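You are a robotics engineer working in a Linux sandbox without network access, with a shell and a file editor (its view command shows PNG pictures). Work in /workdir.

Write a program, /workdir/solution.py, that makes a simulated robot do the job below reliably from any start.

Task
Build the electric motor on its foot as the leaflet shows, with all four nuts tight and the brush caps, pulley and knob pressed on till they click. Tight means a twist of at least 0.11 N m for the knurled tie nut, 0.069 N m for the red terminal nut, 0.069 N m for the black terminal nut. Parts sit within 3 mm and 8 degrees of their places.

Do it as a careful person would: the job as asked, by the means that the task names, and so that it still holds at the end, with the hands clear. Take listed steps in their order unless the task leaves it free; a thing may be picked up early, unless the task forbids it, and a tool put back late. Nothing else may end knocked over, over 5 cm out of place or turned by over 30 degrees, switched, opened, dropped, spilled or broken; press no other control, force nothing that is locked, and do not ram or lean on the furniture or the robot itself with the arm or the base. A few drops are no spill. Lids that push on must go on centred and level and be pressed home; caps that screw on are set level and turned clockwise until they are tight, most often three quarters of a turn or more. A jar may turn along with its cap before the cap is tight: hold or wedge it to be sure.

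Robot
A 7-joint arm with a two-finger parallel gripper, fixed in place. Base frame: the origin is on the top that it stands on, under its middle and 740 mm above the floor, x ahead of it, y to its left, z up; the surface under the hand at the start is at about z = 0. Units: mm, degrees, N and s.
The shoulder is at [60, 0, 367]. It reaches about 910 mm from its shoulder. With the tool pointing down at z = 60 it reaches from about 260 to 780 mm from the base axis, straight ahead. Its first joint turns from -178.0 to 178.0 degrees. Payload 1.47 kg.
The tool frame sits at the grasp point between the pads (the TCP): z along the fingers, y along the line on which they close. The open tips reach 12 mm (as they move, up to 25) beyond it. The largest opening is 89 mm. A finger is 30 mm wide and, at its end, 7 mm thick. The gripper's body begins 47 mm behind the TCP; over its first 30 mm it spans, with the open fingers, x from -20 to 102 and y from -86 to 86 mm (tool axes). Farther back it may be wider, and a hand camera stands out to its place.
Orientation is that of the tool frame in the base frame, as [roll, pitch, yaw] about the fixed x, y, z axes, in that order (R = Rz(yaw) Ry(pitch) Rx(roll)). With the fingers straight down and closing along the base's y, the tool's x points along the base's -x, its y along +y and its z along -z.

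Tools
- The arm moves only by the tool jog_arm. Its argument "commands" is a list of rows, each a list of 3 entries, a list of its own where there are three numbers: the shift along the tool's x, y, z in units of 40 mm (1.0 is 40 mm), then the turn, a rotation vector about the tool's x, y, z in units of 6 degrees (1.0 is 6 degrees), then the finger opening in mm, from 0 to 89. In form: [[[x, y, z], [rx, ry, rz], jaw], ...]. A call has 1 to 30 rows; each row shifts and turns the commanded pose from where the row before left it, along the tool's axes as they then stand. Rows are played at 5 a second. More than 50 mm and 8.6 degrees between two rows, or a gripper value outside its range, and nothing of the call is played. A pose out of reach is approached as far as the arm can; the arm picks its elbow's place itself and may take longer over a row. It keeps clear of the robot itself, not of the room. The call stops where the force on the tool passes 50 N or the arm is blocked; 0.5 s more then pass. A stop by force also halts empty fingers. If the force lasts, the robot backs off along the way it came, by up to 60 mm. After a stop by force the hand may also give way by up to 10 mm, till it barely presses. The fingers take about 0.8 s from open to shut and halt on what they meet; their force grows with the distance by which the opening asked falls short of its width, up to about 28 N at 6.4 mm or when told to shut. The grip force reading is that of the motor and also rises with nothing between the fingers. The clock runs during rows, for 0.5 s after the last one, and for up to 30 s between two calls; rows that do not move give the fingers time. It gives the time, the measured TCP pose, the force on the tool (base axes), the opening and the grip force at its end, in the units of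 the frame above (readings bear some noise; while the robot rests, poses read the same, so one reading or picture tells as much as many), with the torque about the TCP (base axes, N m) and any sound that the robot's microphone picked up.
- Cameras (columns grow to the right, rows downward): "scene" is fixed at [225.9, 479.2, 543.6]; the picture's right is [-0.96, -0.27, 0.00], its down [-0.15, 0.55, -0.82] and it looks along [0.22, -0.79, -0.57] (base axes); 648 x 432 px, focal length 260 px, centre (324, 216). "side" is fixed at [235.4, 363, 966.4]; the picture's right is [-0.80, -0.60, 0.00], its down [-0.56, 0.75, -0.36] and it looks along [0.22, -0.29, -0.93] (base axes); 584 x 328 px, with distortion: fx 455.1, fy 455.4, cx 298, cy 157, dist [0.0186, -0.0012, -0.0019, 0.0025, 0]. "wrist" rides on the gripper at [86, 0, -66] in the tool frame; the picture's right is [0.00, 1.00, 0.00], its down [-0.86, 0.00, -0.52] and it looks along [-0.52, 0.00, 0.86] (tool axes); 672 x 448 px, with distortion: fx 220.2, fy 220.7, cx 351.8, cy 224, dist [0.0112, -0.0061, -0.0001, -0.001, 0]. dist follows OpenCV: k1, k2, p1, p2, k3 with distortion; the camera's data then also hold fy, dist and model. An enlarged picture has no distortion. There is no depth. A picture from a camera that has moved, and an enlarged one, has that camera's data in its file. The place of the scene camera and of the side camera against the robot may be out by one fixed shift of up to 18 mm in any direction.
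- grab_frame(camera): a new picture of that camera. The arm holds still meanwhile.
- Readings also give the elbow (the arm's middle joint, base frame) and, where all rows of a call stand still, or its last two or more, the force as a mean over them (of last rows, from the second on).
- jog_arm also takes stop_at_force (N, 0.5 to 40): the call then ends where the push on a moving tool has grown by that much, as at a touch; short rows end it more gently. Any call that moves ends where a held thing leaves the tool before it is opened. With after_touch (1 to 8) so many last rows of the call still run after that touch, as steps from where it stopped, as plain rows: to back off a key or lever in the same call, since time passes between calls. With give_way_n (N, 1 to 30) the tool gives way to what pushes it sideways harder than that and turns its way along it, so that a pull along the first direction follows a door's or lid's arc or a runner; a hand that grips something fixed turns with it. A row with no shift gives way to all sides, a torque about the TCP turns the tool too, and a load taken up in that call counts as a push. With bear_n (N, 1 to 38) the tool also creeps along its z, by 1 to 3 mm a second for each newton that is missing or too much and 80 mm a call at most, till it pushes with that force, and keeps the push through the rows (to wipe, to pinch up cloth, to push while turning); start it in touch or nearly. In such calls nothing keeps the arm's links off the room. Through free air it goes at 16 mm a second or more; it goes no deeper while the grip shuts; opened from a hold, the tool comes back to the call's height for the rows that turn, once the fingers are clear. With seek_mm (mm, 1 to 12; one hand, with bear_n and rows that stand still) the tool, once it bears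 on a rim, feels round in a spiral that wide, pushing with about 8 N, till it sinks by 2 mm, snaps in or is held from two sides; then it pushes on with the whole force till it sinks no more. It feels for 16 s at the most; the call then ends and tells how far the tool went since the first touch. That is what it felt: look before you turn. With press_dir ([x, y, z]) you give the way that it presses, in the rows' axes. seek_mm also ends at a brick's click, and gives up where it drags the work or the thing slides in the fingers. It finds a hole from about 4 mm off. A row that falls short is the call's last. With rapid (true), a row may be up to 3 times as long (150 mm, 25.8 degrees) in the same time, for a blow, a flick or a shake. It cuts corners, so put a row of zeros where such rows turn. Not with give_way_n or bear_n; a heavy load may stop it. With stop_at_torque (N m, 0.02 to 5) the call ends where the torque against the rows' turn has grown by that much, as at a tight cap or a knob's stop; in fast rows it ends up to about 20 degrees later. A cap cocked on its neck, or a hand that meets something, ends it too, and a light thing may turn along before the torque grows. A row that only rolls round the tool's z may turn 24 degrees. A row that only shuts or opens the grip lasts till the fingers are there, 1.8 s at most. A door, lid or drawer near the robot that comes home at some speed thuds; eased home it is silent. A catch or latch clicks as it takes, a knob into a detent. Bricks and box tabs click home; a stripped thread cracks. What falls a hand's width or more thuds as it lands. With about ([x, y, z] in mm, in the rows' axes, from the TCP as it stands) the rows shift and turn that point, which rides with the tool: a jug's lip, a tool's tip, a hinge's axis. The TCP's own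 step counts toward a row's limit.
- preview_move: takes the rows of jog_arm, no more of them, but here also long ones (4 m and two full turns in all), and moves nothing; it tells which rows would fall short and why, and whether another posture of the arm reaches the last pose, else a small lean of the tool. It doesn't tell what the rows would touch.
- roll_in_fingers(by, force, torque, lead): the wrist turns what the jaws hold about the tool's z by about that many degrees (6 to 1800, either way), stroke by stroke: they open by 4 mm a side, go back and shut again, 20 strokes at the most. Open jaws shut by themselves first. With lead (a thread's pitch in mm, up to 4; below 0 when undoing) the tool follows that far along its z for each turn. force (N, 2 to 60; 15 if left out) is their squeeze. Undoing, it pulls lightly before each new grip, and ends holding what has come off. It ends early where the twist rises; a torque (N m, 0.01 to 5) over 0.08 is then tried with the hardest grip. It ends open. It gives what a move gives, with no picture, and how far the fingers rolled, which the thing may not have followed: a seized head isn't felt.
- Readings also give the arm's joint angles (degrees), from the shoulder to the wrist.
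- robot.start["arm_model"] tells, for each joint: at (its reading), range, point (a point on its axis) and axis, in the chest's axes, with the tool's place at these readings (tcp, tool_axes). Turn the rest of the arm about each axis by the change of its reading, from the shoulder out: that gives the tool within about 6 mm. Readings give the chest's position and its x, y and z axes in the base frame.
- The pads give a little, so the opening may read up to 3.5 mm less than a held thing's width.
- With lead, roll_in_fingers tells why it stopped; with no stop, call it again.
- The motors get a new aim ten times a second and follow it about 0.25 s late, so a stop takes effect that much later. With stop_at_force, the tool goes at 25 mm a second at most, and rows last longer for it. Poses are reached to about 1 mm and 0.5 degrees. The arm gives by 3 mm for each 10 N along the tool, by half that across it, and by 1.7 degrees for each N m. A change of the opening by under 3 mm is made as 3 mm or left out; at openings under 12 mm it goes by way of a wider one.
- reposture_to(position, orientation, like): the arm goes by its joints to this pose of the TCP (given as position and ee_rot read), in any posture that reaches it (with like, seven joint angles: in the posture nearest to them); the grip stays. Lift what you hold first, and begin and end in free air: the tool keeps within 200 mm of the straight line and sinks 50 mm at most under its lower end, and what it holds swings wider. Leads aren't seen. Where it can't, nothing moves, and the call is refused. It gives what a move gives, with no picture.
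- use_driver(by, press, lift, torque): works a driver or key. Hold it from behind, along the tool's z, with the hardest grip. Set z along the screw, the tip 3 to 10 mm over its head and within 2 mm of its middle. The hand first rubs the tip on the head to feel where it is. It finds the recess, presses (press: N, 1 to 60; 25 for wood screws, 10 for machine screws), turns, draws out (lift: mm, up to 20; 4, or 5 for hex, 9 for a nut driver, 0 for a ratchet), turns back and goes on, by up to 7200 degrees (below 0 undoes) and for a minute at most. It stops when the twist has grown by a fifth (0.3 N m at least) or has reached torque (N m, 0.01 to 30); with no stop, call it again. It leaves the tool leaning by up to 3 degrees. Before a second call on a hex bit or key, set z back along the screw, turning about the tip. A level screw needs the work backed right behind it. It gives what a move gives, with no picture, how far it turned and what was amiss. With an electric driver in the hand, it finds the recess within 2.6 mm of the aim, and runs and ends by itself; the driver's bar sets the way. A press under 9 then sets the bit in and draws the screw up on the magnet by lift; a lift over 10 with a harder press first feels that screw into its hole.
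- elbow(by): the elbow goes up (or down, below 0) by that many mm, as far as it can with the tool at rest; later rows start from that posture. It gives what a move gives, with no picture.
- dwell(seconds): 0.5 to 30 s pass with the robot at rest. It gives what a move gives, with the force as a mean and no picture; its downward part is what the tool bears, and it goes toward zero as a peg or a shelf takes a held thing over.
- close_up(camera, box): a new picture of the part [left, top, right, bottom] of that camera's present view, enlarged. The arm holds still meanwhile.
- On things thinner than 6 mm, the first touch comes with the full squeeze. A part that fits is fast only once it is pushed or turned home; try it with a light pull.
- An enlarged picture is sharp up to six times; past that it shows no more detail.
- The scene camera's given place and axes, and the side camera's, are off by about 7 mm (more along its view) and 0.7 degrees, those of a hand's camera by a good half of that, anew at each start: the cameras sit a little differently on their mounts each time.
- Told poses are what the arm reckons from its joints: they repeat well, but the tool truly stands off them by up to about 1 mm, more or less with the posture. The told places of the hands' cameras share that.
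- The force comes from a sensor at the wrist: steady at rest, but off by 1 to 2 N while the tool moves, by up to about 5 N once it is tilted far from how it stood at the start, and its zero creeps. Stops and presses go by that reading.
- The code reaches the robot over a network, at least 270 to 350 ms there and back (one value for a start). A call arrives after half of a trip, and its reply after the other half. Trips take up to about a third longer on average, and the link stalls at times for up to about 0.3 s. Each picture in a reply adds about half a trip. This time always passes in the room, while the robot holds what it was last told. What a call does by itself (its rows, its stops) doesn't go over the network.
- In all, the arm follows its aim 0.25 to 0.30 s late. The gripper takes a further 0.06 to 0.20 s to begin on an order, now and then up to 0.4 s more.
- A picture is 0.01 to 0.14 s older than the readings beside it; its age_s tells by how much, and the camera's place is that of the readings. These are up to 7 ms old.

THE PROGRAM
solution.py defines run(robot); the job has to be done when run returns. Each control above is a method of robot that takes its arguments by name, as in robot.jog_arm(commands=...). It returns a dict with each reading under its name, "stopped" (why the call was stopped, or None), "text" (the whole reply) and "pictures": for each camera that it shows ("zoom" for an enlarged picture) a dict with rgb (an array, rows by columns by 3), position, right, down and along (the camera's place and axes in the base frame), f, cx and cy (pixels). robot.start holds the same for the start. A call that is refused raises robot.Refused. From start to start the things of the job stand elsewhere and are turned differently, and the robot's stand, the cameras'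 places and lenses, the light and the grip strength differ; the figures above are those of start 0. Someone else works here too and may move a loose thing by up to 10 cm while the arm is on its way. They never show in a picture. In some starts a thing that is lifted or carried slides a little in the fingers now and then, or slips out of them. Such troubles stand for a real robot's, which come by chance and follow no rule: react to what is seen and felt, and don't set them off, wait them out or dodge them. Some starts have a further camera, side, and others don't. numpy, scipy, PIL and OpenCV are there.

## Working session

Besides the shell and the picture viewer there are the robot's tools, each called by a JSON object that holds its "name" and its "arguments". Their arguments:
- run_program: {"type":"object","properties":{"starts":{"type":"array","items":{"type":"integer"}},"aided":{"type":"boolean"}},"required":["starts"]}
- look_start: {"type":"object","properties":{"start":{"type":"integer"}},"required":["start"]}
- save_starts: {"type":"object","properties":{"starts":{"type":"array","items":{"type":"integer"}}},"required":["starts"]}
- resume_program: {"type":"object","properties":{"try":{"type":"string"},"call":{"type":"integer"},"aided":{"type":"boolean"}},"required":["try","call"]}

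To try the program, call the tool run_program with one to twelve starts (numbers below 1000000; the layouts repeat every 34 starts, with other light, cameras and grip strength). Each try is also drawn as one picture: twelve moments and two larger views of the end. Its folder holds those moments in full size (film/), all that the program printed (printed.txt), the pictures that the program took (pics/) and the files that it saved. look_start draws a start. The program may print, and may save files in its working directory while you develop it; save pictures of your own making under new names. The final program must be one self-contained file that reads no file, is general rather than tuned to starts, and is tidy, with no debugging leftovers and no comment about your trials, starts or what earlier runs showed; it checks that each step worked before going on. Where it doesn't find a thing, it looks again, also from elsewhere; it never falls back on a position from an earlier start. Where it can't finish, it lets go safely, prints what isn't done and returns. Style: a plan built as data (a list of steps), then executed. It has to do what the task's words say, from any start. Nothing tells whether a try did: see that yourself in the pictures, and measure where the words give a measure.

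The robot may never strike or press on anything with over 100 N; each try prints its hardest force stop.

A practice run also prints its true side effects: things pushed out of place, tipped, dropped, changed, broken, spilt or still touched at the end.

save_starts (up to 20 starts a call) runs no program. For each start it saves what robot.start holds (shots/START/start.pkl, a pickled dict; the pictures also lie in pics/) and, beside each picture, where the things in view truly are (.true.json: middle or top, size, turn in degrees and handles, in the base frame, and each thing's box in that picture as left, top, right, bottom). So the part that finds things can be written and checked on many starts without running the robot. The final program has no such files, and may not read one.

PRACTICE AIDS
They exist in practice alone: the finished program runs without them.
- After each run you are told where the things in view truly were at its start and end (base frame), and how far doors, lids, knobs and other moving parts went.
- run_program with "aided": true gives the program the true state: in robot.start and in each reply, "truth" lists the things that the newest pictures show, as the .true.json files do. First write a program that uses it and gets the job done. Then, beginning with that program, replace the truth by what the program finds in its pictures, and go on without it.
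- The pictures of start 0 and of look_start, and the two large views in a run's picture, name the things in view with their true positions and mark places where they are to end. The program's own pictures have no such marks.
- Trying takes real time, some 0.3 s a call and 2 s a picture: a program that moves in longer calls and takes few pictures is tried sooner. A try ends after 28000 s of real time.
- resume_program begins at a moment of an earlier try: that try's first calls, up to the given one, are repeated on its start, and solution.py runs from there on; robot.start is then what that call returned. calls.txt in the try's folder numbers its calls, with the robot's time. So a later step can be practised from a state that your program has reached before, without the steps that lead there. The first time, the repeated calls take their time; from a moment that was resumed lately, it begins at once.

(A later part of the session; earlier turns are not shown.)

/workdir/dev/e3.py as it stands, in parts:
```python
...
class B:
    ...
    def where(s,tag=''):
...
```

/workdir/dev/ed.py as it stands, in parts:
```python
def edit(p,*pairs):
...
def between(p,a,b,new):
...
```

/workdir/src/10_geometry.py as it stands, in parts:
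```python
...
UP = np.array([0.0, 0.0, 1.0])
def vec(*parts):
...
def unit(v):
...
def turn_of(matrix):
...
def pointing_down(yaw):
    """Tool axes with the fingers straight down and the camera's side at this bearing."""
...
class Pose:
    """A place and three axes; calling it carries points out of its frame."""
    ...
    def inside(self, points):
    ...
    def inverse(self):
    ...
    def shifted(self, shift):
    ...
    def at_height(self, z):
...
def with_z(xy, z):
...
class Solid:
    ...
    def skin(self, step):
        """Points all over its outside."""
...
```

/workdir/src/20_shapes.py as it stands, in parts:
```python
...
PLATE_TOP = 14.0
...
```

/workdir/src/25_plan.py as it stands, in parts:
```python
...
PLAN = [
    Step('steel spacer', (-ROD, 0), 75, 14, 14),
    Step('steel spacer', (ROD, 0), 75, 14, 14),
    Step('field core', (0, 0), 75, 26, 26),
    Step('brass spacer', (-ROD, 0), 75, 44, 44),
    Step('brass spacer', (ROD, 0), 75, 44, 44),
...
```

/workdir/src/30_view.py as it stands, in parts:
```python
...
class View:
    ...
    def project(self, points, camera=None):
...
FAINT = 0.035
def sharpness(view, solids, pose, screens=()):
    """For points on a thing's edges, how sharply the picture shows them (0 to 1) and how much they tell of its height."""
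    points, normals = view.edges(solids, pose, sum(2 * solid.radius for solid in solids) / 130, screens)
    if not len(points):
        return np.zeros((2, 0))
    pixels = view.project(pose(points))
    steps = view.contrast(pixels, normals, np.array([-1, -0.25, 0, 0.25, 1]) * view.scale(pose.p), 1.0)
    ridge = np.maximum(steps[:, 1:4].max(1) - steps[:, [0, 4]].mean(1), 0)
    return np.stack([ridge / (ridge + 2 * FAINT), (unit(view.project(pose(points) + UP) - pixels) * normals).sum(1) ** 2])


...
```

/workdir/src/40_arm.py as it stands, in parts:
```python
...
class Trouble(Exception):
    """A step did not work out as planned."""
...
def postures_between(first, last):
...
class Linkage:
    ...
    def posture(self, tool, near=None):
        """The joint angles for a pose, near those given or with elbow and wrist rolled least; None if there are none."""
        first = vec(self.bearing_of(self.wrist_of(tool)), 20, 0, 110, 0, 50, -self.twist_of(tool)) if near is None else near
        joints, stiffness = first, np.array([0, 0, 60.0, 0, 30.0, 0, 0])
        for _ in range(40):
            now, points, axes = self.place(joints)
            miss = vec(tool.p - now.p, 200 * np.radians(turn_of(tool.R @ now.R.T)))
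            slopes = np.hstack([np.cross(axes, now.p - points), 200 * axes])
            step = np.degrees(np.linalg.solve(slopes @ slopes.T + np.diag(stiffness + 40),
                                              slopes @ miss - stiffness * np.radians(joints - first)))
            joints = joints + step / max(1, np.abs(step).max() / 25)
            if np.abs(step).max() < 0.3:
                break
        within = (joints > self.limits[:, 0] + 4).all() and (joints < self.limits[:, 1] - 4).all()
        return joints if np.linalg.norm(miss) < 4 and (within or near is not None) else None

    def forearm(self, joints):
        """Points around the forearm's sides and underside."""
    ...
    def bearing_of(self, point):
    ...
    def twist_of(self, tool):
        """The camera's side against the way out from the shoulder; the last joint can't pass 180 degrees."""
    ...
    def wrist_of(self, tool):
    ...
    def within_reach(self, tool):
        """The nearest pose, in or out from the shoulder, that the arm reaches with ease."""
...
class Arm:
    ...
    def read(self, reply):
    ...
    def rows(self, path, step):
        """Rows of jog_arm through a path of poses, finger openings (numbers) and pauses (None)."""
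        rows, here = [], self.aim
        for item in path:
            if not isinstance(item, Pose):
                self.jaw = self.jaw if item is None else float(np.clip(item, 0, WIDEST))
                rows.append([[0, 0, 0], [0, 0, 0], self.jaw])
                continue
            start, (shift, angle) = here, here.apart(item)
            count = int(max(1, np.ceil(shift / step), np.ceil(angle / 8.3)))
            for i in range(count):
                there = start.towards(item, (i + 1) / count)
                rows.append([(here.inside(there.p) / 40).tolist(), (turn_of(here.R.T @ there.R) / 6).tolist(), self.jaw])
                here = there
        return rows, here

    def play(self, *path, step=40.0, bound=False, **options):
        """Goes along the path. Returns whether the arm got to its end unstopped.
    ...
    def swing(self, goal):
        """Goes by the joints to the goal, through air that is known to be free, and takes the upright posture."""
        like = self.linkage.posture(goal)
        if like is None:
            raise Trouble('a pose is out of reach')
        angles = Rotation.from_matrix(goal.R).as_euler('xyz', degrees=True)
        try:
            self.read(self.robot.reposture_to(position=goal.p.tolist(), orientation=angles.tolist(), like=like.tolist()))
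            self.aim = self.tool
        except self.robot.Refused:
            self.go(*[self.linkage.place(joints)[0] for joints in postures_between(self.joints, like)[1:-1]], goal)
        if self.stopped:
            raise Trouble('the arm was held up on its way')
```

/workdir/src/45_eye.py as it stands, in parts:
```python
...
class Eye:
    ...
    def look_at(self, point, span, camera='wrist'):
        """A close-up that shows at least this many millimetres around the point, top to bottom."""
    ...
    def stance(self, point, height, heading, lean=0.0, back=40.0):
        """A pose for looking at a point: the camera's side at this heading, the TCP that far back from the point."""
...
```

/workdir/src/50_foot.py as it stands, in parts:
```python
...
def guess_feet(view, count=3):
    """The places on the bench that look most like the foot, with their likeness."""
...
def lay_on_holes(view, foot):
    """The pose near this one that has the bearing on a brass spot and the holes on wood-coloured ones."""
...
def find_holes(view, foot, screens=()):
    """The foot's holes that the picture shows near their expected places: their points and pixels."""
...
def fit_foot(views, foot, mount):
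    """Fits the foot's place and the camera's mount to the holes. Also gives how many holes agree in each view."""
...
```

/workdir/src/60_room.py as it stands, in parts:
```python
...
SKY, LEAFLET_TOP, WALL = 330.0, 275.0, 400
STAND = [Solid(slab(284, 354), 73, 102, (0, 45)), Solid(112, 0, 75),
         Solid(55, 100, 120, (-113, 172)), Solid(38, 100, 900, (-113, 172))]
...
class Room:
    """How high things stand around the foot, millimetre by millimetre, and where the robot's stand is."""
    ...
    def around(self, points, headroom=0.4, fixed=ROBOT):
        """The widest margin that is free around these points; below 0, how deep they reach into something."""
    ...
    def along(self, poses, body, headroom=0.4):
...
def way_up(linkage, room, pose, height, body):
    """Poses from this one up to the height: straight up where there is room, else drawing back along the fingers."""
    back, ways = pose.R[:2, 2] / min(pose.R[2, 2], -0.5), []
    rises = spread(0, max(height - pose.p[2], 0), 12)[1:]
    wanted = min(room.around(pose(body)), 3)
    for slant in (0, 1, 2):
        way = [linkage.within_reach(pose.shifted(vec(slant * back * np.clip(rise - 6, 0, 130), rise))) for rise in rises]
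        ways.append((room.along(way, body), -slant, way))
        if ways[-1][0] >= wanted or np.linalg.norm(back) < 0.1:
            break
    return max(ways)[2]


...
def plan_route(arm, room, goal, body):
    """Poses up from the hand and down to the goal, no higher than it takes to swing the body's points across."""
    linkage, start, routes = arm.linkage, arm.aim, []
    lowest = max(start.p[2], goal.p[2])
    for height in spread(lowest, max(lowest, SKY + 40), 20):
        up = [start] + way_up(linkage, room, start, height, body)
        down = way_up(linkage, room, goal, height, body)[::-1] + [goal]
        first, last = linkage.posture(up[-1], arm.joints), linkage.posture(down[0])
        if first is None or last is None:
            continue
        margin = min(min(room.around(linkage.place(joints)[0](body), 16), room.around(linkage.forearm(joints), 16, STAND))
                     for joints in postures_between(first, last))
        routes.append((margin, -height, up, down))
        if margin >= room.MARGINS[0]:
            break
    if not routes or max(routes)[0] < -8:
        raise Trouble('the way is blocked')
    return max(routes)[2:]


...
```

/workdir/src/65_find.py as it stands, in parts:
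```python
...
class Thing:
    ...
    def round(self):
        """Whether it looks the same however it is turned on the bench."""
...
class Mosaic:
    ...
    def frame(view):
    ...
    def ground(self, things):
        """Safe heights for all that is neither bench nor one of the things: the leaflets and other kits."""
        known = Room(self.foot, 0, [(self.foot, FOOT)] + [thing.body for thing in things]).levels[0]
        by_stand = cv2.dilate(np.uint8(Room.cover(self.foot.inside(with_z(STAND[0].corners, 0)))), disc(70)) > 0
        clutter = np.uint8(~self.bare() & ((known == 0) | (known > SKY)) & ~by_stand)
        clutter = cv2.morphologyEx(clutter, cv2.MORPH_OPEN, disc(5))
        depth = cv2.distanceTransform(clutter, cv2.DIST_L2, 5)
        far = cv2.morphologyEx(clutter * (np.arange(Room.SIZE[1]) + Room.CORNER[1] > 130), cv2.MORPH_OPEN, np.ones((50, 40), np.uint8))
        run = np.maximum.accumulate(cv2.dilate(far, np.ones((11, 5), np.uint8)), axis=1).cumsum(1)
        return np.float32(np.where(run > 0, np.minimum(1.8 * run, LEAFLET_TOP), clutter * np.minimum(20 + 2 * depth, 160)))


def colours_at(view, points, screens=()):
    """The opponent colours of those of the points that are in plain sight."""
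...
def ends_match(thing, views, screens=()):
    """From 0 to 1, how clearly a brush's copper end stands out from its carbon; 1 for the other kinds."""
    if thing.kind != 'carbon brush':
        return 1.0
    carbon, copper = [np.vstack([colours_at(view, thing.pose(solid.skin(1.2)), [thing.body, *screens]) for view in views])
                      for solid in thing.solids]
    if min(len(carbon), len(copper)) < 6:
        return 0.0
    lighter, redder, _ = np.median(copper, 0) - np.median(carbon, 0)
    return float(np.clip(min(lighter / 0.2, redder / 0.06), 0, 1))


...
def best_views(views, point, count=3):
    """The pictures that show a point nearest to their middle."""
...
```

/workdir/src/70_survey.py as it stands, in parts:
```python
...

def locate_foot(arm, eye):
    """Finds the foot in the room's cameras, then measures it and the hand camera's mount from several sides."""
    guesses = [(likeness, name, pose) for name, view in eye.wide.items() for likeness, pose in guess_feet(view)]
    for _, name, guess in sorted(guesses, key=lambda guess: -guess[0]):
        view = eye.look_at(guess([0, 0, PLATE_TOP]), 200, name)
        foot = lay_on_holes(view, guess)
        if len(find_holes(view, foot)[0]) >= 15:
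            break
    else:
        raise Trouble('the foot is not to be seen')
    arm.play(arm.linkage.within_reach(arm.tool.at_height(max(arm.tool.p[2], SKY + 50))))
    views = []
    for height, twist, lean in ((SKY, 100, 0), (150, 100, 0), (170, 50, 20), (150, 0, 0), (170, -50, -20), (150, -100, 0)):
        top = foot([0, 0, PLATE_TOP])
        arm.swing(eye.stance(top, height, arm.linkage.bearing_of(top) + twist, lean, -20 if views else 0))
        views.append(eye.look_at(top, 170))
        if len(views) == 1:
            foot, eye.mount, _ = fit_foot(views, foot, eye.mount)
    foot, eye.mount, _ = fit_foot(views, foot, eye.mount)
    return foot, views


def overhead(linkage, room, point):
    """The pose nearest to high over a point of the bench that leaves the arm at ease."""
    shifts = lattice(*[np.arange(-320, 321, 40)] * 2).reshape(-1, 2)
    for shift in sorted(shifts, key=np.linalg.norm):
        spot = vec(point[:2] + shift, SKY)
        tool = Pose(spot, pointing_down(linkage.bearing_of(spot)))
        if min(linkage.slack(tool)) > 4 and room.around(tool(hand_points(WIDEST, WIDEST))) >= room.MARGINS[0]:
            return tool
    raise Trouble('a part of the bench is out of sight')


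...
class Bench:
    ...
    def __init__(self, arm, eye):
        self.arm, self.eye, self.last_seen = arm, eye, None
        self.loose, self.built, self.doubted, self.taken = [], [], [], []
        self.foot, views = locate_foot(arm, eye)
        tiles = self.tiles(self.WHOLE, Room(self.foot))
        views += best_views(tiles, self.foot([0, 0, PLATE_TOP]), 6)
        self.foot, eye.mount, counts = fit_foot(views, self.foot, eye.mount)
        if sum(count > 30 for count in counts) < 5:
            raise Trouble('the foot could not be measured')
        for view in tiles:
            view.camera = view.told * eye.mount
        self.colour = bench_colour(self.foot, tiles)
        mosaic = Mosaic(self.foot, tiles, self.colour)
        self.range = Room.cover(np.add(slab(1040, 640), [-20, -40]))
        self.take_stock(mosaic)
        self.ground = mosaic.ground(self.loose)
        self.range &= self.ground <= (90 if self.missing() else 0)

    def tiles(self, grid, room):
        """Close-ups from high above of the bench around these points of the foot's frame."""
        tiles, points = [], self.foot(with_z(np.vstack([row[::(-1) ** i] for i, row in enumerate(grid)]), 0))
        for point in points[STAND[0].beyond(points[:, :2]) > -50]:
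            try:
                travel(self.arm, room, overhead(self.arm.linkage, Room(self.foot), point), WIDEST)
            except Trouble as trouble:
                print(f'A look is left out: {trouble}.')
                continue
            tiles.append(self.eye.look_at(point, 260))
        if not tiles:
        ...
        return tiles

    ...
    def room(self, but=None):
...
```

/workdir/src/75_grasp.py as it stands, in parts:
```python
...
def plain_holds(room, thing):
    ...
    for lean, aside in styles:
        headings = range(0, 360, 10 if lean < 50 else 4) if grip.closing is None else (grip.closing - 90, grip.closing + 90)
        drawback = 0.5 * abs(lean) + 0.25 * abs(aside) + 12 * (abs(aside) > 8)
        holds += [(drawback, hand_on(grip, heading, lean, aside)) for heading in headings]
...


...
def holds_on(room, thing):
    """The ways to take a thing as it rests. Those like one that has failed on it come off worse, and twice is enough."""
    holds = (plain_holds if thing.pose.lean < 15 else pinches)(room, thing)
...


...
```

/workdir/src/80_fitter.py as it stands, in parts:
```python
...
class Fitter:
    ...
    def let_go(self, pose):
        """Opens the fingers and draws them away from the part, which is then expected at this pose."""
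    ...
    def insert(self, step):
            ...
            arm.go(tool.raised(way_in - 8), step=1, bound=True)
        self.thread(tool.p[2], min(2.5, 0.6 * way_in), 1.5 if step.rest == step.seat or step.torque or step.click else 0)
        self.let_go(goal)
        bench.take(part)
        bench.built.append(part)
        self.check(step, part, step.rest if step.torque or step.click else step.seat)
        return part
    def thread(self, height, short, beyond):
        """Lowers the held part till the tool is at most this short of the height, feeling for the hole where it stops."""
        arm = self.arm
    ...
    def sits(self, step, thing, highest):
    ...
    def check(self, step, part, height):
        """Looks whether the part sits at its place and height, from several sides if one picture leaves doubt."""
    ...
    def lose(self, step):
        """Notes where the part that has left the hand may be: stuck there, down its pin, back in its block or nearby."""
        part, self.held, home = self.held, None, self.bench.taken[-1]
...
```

```bash
cd /workdir && python3 - <<'P'
exec(open('/workdir/dev/ed.py').read())
p='src/70_survey.py'
between(p,'def locate_foot(arm, eye):','def overhead(','''LOOKOUTS = [None, (450, 0), (300, 330), (300, -330)]


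def spot_foot(arm, eye, lookout):
    """Roughly where the cameras show the foot, with the hand as at the start or high over a lookout; else None."""
    views = eye.wide
    if lookout:
        place = vec(lookout, SKY + 50)
        arm.play(arm.linkage.within_reach(arm.tool.at_height(place[2])))
        arm.swing(Pose(place, pointing_down(arm.linkage.bearing_of(place))))
        views = {name: eye.frame(name) for name in eye.wide}
    guesses = [(likeness, name, pose) for name, view in views.items() for likeness, pose in guess_feet(view)]
    for _, name, guess in sorted(guesses, key=lambda guess: -guess[0]):
        view = eye.look_at(guess([0, 0, PLATE_TOP]), 200, name)
        foot = lay_on_holes(view, guess)
        if len(find_holes(view, foot)[0]) >= 15:
            return foot
    return None


def circle_foot(arm, eye, foot):
    """Measures the foot and the hand camera's mount from several sides. Gives the foot's pose and the pictures."""
    arm.play(arm.linkage.within_reach(arm.tool.at_height(max(arm.tool.p[2], SKY + 50))))
    stances, views = [(SKY, 100, 0), (150, 100, 0), (170, 50, 20), (150, 0, 0), (170, -50, -20), (150, -100, 0)], []
    for height, twist, lean in stances:
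        top = foot([0, 0, PLATE_TOP])
        arm.swing(eye.stance(top, height, arm.linkage.bearing_of(top) + twist, lean, -20 if views else 0))
        views.append(eye.look_at(top, 170))
        if len(views) == 1:
            foot, eye.mount, _ = fit_foot(views, foot, eye.mount)
    foot, eye.mount, _ = fit_foot(views, foot, eye.mount)
    return foot, views


''')
edit(p,('''        self.foot, views = locate_foot(arm, eye)
        tiles = self.tiles(self.WHOLE, Room(self.foot))
        views += best_views(tiles, self.foot([0, 0, PLATE_TOP]), 6)
        self.foot, eye.mount, counts = fit_foot(views, self.foot, eye.mount)
        if sum(count > 30 for count in counts) < 5:
            raise Trouble('the foot could not be measured')
        for view in tiles:
            view.camera = view.told * eye.mount
''','''        tiles = self.measure_foot()
        for view in tiles:
            view.camera = view.told * eye.mount
'''),('''    def tiles(self, grid, room):
''','''    def measure_foot(self):
        """Settles where the foot is and how the hand's camera sits. Gives close-ups of the whole bench."""
        arm, eye = self.arm, self.eye
        for lookout in LOOKOUTS:
            eye.mount = Pose()
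            rough = spot_foot(arm, eye, lookout)
            if rough:
                self.foot, views = circle_foot(arm, eye, rough)
                tiles = self.tiles(self.WHOLE, Room(self.foot))
                views += best_views(tiles, self.foot([0, 0, PLATE_TOP]), 6)
                self.foot, eye.mount, counts = fit_foot(views, self.foot, eye.mount)
                if sum(count > 30 for count in counts) >= 5:
                    return tiles
        raise Trouble('the foot is not to be seen')

    def tiles(self, grid, room):
'''))
edit('src/30_view.py',('"""For points on a thing\'s edges, how sharply the picture shows them (0 to 1) and how much they tell of its height."""','"""For points on a thing\'s edges, how sharply they are seen (0 to 1) and how much they tell of its height."""'),
("    return np.stack([ridge / (ridge + 2 * FAINT), (unit(view.project(pose(points) + UP) - pixels) * normals).sum(1) ** 2])",
"    upward = unit(view.project(pose(points) + UP) - pixels)\n    return np.stack([ridge / (ridge + 2 * FAINT), (upward * normals).sum(1) ** 2])"))
edit('src/40_arm.py',('"""The joint angles for a pose, near those given or with elbow and wrist rolled least; None if there are none."""','"""The joint angles for a pose, near those given or with elbow and wrist rolled least; else None."""'),
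("""        first = vec(self.bearing_of(self.wrist_of(tool)), 20, 0, 110, 0, 50, -self.twist_of(tool)) if near is None else near
""","""        plain = vec(self.bearing_of(self.wrist_of(tool)), 20, 0, 110, 0, 50, -self.twist_of(tool))
        first = plain if near is None else near
"""),
("""                rows.append([(here.inside(there.p) / 40).tolist(), (turn_of(here.R.T @ there.R) / 6).tolist(), self.jaw])
""","""                change = here.inverse() * there
                rows.append([(change.p / 40).tolist(), (turn_of(change.R) / 6).tolist(), self.jaw])
"""),
("""        angles = Rotation.from_matrix(goal.R).as_euler('xyz', degrees=True)
""","""        angles = Rotation.from_matrix(goal.R).as_euler('xyz', degrees=True).tolist()
"""),("orientation=angles.tolist(), like","orientation=angles, like"))
edit('src/60_room.py',("""        way = [linkage.within_reach(pose.shifted(vec(slant * back * np.clip(rise - 6, 0, 130), rise))) for rise in rises]
""","""        shifts = with_z(slant * back * np.clip(rises - 6, 0, 130)[:, None], rises)
        way = [linkage.within_reach(pose.shifted(shift)) for shift in shifts]
"""),
("""        margin = min(min(room.around(linkage.place(joints)[0](body), 16), room.around(linkage.forearm(joints), 16, STAND))
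                     for joints in postures_between(first, last))
""","""        postures = postures_between(first, last)
        margin = min(room.along([linkage.place(joints)[0] for joints in postures], body, 16),
                     *[room.around(linkage.forearm(joints), 16, STAND) for joints in postures])
"""))
edit('src/65_find.py',("""        far = cv2.morphologyEx(clutter * (np.arange(Room.SIZE[1]) + Room.CORNER[1] > 130), cv2.MORPH_OPEN, np.ones((50, 40), np.uint8))
""","""        far = clutter * (np.arange(Room.SIZE[1]) + Room.CORNER[1] > 130)
        far = cv2.morphologyEx(far, cv2.MORPH_OPEN, np.ones((50, 40), np.uint8))
"""),
("""        return np.float32(np.where(run > 0, np.minimum(1.8 * run, LEAFLET_TOP), clutter * np.minimum(20 + 2 * depth, 160)))
""","""        leaflets, others = np.minimum(1.8 * run, LEAFLET_TOP), clutter * np.minimum(20 + 2 * depth, 160)
        return np.float32(np.where(run > 0, leaflets, others))
"""),
("""    carbon, copper = [np.vstack([colours_at(view, thing.pose(solid.skin(1.2)), [thing.body, *screens]) for view in views])
                      for solid in thing.solids]
""","""    ends = [thing.pose(solid.skin(1.2)) for solid in thing.solids]
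    carbon, copper = [np.vstack([colours_at(view, end, [thing.body, *screens]) for view in views]) for end in ends]
"""))
edit('src/75_grasp.py',("""        headings = range(0, 360, 10 if lean < 50 else 4) if grip.closing is None else (grip.closing - 90, grip.closing + 90)
""","""        any_way = range(0, 360, 10 if lean < 50 else 4)
        headings = any_way if grip.closing is None else (grip.closing - 90, grip.closing + 90)
"""),
('"""The ways to take a thing as it rests. Those like one that has failed on it come off worse, and twice is enough."""','"""The ways to take a thing as it rests. One that has failed on it comes off worse; twice is enough."""'))
edit('src/80_fitter.py',("""        self.thread(tool.p[2], min(2.5, 0.6 * way_in), 1.5 if step.rest == step.seat or step.torque or step.click else 0)
        self.let_go(goal)
""","""        fastened = step.torque or step.click
        self.thread(tool.p[2], min(2.5, 0.6 * way_in), 1.5 if fastened or step.rest == step.seat else 0)
        self.let_go(goal)
"""),("self.check(step, part, step.rest if step.torque or step.click else step.seat)","self.check(step, part, step.rest if fastened else step.seat)"),
('"""Lowers the held part till the tool is at most this short of the height, feeling for the hole where it stops."""','"""Lowers the held part till the tool is at most this short of the height. Where it stops, it feels round."""'),
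('"""Notes where the part that has left the hand may be: stuck there, down its pin, back in its block or nearby."""','"""Notes where the part that has left the hand may be: stuck, down its pin, back in its block or nearby."""'))
P
./build.sh; awk 'length>120{print FILENAME": "FNR": "length}' src/*.py; cat > dev/x_look.py <<'P'
_spot=spot_foot
def spot_foot(arm,eye,lookout):
    if not lookout: return None
    w=eye.wide; eye.wide={'wrist':w['wrist']}
    r=_spot(arm,eye,lookout); eye.wide=w; print(lookout,r and (r.p,r.yaw)); return r
PLAN[1:]=[]
P
./dev.sh dev/x_look.py; cp -r src src_bak6
```

```text
2185 solution.py
2307 solution.py
```

{"name": "run_program", "arguments": {"starts": [182,183,156,130]}}

```text
start 182: the program ran to its end; ended at 195 s after 117 calls; force stops 0; side effects: none; picture: runs/049_start182/film.png
truly, at the start (base frame, mm): steel spacer middle [502.0, -39.0, 6.0], turned 86.0 degrees; brass spacer middle [529.0, 9.0, 8.0], turned 81.0 degrees; steel spacer middle [262.0, 38.0, 6.0], turned 107.0 degrees; brass spacer middle [584.0, -28.0, 8.0], turned 1.0 degrees; field core middle [376.0, -37.0, 9.0], turned 136.0 degrees; field coil middle [235.0, -235.0, 22.0], turned 155.0 degrees; motor armature middle [343.0, 171.0, 43.0], turned -44.0 degrees; brush plate middle [625.0, -186.0, 15.0], turned -81.0 degrees; carbon brush middle [460.0, 75.0, 16.0], turned -36.0 degrees; carbon brush middle [491.0, 53.0, 16.0], turned -36.0 degrees; copper switch wheel middle [325.0, -155.0, 6.0], turned 1.0 degrees; knurled tie nut middle [333.0, -339.0, 5.0], turned -24.0 degrees; knurled tie nut middle [745.0, -268.0, 5.0], turned -6.0 degrees; brush cap middle [534.0, -67.0, 8.0], turned 18.0 degrees; brush cap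 middle [644.0, -92.0, 8.0], turned -164.0 degrees; teal motor pulley middle [499.0, -265.0, 7.0], turned -119.0 degrees
truly, at the end (base frame, mm): steel spacer middle [463.0, -114.0, 20.0], turned -14.0 degrees; brass spacer middle [529.0, 9.0, 8.0], turned 81.0 degrees; steel spacer middle [262.0, 38.0, 6.0], turned 107.0 degrees; brass spacer middle [584.0, -28.0, 8.0], turned 1.0 degrees; field core middle [376.0, -37.0, 9.0], turned 136.0 degrees; field coil middle [235.0, -235.0, 22.0], turned 155.0 degrees; motor armature middle [343.0, 171.0, 43.0], turned -44.0 degrees; brush plate middle [625.0, -186.0, 15.0], turned -81.0 degrees; carbon brush middle [460.0, 75.0, 16.0], turned -36.0 degrees; carbon brush middle [491.0, 53.0, 16.0], turned -36.0 degrees; copper switch wheel middle [325.0, -155.0, 6.0], turned 1.0 degrees; knurled tie nut middle [333.0, -339.0, 5.0], turned -24.0 degrees; knurled tie nut middle [745.0, -268.0, 5.0], turned -6.0 degrees; brush cap middle [534.0, -67.0, 8.0], turned 18.0 degrees; brush cap middle [644.0, -92.0, 8.0], turned -164.0 degrees; teal motor pulley middle [499.0, -265.0, 7.0], turned -119.0 degrees
(450, 0) (array([ 488.36, -140.63,    0.  ]), -45.00000000000002)
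The motor is built.

start 183: the program ran to its end; ended at 197 s after 111 calls; force stops 0; side effects: none; picture: runs/049_start183/film.png
truly, at the start (base frame, mm): steel spacer middle [35.0, 361.0, 6.0], turned -118.0 degrees; brass spacer middle [125.0, 471.0, 8.0], turned 139.0 degrees; steel spacer middle [99.0, 376.0, 6.0], turned -18.0 degrees; brass spacer middle [208.0, 67.0, 8.0], turned 26.0 degrees; field core middle [321.0, 370.0, 9.0], turned 180.0 degrees; field coil middle [223.0, 264.0, 22.0], turned -50.0 degrees; motor armature middle [211.0, 156.0, 43.0], turned 3.0 degrees; brush plate middle [534.0, 349.0, 15.0], turned 25.0 degrees; carbon brush middle [209.0, 360.0, 16.0], turned -26.0 degrees; copper switch wheel middle [563.0, -18.0, 6.0], turned -110.0 degrees; knurled tie nut middle [544.0, 203.0, 5.0], turned 2.0 degrees; knurled tie nut middle [513.0, 91.0, 5.0], turned -90.0 degrees; brush cap middle [400.0, 103.0, 8.0], turned 41.0 degrees; brush cap middle [565.0, 155.0, 8.0], turned -146.0 degrees; teal motor pulley middle [407.0, 414.0, 7.0], turned 78.0 degrees; cream switch knob middle [384.0, 56.0, 7.0], turned 138.0 degrees
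truly, at the end (base frame, mm): steel spacer middle [35.0, 361.0, 6.0], turned -118.0 degrees; brass spacer middle [125.0, 471.0, 8.0], turned 139.0 degrees; steel spacer middle [358.0, 247.0, 20.0], turned -58.0 degrees; brass spacer middle [208.0, 67.0, 8.0], turned 26.0 degrees; field core middle [321.0, 370.0, 9.0], turned 180.0 degrees; field coil middle [223.0, 264.0, 22.0], turned -50.0 degrees; motor armature middle [211.0, 156.0, 43.0], turned 3.0 degrees; brush plate middle [534.0, 349.0, 15.0], turned 25.0 degrees; carbon brush middle [174.0, 377.0, 16.0], turned -26.0 degrees; carbon brush middle [209.0, 360.0, 16.0], turned -26.0 degrees; copper switch wheel middle [563.0, -18.0, 6.0], turned -110.0 degrees; knurled tie nut middle [544.0, 203.0, 5.0], turned 2.0 degrees; knurled tie nut middle [513.0, 91.0, 5.0], turned -90.0 degrees; brush cap middle [400.0, 103.0, 8.0], turned 41.0 degrees; brush cap middle [565.0, 155.0, 8.0], turned -146.0 degrees; teal motor pulley middle [407.0, 414.0, 7.0], turned 78.0 degrees
(450, 0) (array([401.5, 250.5,   0. ]), -1.0)
The motor is built.

start 156: the program ran to its end; ended at 205 s after 119 calls; force stops 0; side effects: none; picture: runs/049_start156/film.png
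truly, at the start (base frame, mm): steel spacer middle [3.0, 475.0, 6.0], turned 75.0 degrees; brass spacer middle [200.0, 167.0, 8.0], turned -76.0 degrees; steel spacer middle [314.0, 223.0, 6.0], turned -33.0 degrees; brass spacer middle [454.0, 171.0, 8.0], turned 57.0 degrees; field core middle [224.0, 307.0, 9.0], turned -160.0 degrees; field coil middle [60.0, 253.0, 22.0], turned -100.0 degrees; motor armature middle [340.0, 419.0, 18.0], turned -2.0 degrees; brush plate middle [544.0, 228.0, 15.0], turned 37.0 degrees; carbon brush middle [157.0, 408.0, 16.0], turned -10.0 degrees; carbon brush middle [194.0, 402.0, 16.0], turned -10.0 degrees; copper switch wheel middle [314.0, 423.0, 6.0], turned 86.0 degrees; knurled tie nut middle [429.0, 76.0, 5.0], turned 160.0 degrees; knurled tie nut middle [538.0, 50.0, 5.0], turned -166.0 degrees; brush cap middle [650.0, 377.0, 8.0], turned 35.0 degrees; brush cap middle [651.0, 435.0, 8.0], turned -26.0 degrees; teal motor pulley middle [323.0, 160.0, 7.0], turned -171.0 degrees
truly, at the end (base frame, mm): steel spacer middle [3.0, 475.0, 6.0], turned 75.0 degrees; brass spacer middle [200.0, 167.0, 8.0], turned -76.0 degrees; steel spacer middle [358.0, 297.0, 20.0], turned -34.0 degrees; brass spacer middle [454.0, 171.0, 8.0], turned 57.0 degrees; field core middle [224.0, 307.0, 9.0], turned -160.0 degrees; field coil middle [60.0, 253.0, 22.0], turned -100.0 degrees; motor armature middle [340.0, 419.0, 18.0], turned -2.0 degrees; brush plate middle [544.0, 228.0, 15.0], turned 37.0 degrees; carbon brush middle [157.0, 408.0, 16.0], turned -10.0 degrees; carbon brush middle [194.0, 402.0, 16.0], turned -10.0 degrees; copper switch wheel middle [314.0, 423.0, 6.0], turned 86.0 degrees; knurled tie nut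 middle [429.0, 76.0, 5.0], turned 160.0 degrees; knurled tie nut middle [538.0, 50.0, 5.0], turned -166.0 degrees; brush cap middle [650.0, 377.0, 8.0], turned 35.0 degrees; brush cap middle [651.0, 435.0, 8.0], turned -26.0 degrees; teal motor pulley middle [323.0, 160.0, 7.0], turned -171.0 degrees
(450, 0) (array([394., 297.,   0.]), 1.0)
The motor is built.

start 130: the program ran to its end; ended at 209 s after 117 calls; force stops 0; side effects: none; picture: runs/049_start130/film.png
truly, at the start (base frame, mm): steel spacer middle [429.0, 523.0, 6.0], turned -115.0 degrees; brass spacer middle [176.0, 274.0, 8.0], turned -16.0 degrees; steel spacer middle [258.0, 98.0, 6.0], turned -55.0 degrees; brass spacer middle [417.0, 702.0, 8.0], turned -97.0 degrees; field core middle [94.0, 606.0, 9.0], turned -23.0 degrees; field coil middle [142.0, 432.0, 22.0], turned -175.0 degrees; motor armature middle [234.0, 495.0, 43.0], turned -44.0 degrees; brush plate middle [338.0, 135.0, 15.0], turned -98.0 degrees; carbon brush middle [328.0, 514.0, 16.0], turned -61.0 degrees; carbon brush middle [347.0, 481.0, 16.0], turned -61.0 degrees; copper switch wheel middle [195.0, 121.0, 6.0], turned 178.0 degrees; knurled tie nut middle [214.0, 167.0, 5.0], turned -116.0 degrees; knurled tie nut middle [374.0, 31.0, 5.0], turned -161.0 degrees; brush cap middle [404.0, 353.0, 8.0], turned 64.0 degrees; brush cap middle [400.0, 238.0, 8.0], turned 166.0 degrees; teal motor pulley middle [408.0, 305.0, 7.0], turned -93.0 degrees
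truly, at the end (base frame, mm): steel spacer middle [429.0, 523.0, 6.0], turned -115.0 degrees; brass spacer middle [176.0, 274.0, 8.0], turned -16.0 degrees; steel spacer middle [297.0, 342.0, 20.0], turned -25.0 degrees; brass spacer middle [417.0, 702.0, 8.0], turned -97.0 degrees; field core middle [94.0, 606.0, 9.0], turned -23.0 degrees; field coil middle [142.0, 432.0, 22.0], turned -175.0 degrees; motor armature middle [234.0, 495.0, 43.0], turned -44.0 degrees; brush plate middle [338.0, 135.0, 15.0], turned -98.0 degrees; carbon brush middle [347.0, 481.0, 16.0], turned -61.0 degrees; copper switch wheel middle [195.0, 121.0, 6.0], turned 178.0 degrees; knurled tie nut middle [214.0, 167.0, 5.0], turned -116.0 degrees; knurled tie nut middle [374.0, 31.0, 5.0], turned -161.0 degrees; brush cap middle [404.0, 353.0, 8.0], turned 64.0 degrees; brush cap middle [400.0, 238.0, 8.0], turned 166.0 degrees; teal motor pulley middle [408.0, 305.0, 7.0], turned -93.0 degrees; cream switch knob middle [432.0, 432.0, 7.0], turned 2.0 degrees
(450, 0) (array([302.45, 301.48,   0.  ]), -90.99999999999999)
The motor is built.
```

```bash
cd /workdir && cat build.sh && ./build.sh && wc -l solution.py && python3 -c "import ast;ast.parse(open('solution.py').read());print('ok')" && grep -n "open(\|pickle\|np.load\|imread" solution.py | head
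```

```text
#!/bin/bash
# usage: build.sh [extra files appended instead of src/9*]
cd /workdir
if [ $# -eq 0 ]; then files="src/[0-9]*.py"; else files="src/[0-8]*.py $*"; fi
python3 - $files <<'P'
import sys
open('/workdir/solution.py','w').write('\n\n'.join(open(f).read().strip('\n')+'\n' for f in sys.argv[1:]))
P
python3 -m py_compile solution.py && wc -l solution.py
2185 solution.py
2185 solution.py
ok
```

```bash
cd /workdir; ls
```

```text
__pycache__
build.sh
dev
dev.sh
mont.py
old
pics
runs
shots
solution.py
solution_041.py
src
src_bak1
src_bak2
src_bak3
src_bak4
src_bak5
src_bak6
start0
v
```

```bash
cd /workdir && cp solution.py solution_050.py && du -sh runs && df -h . | tail -1
```

```text
18G	runs
/dev/vda        252G   20G   62G  24% /
```

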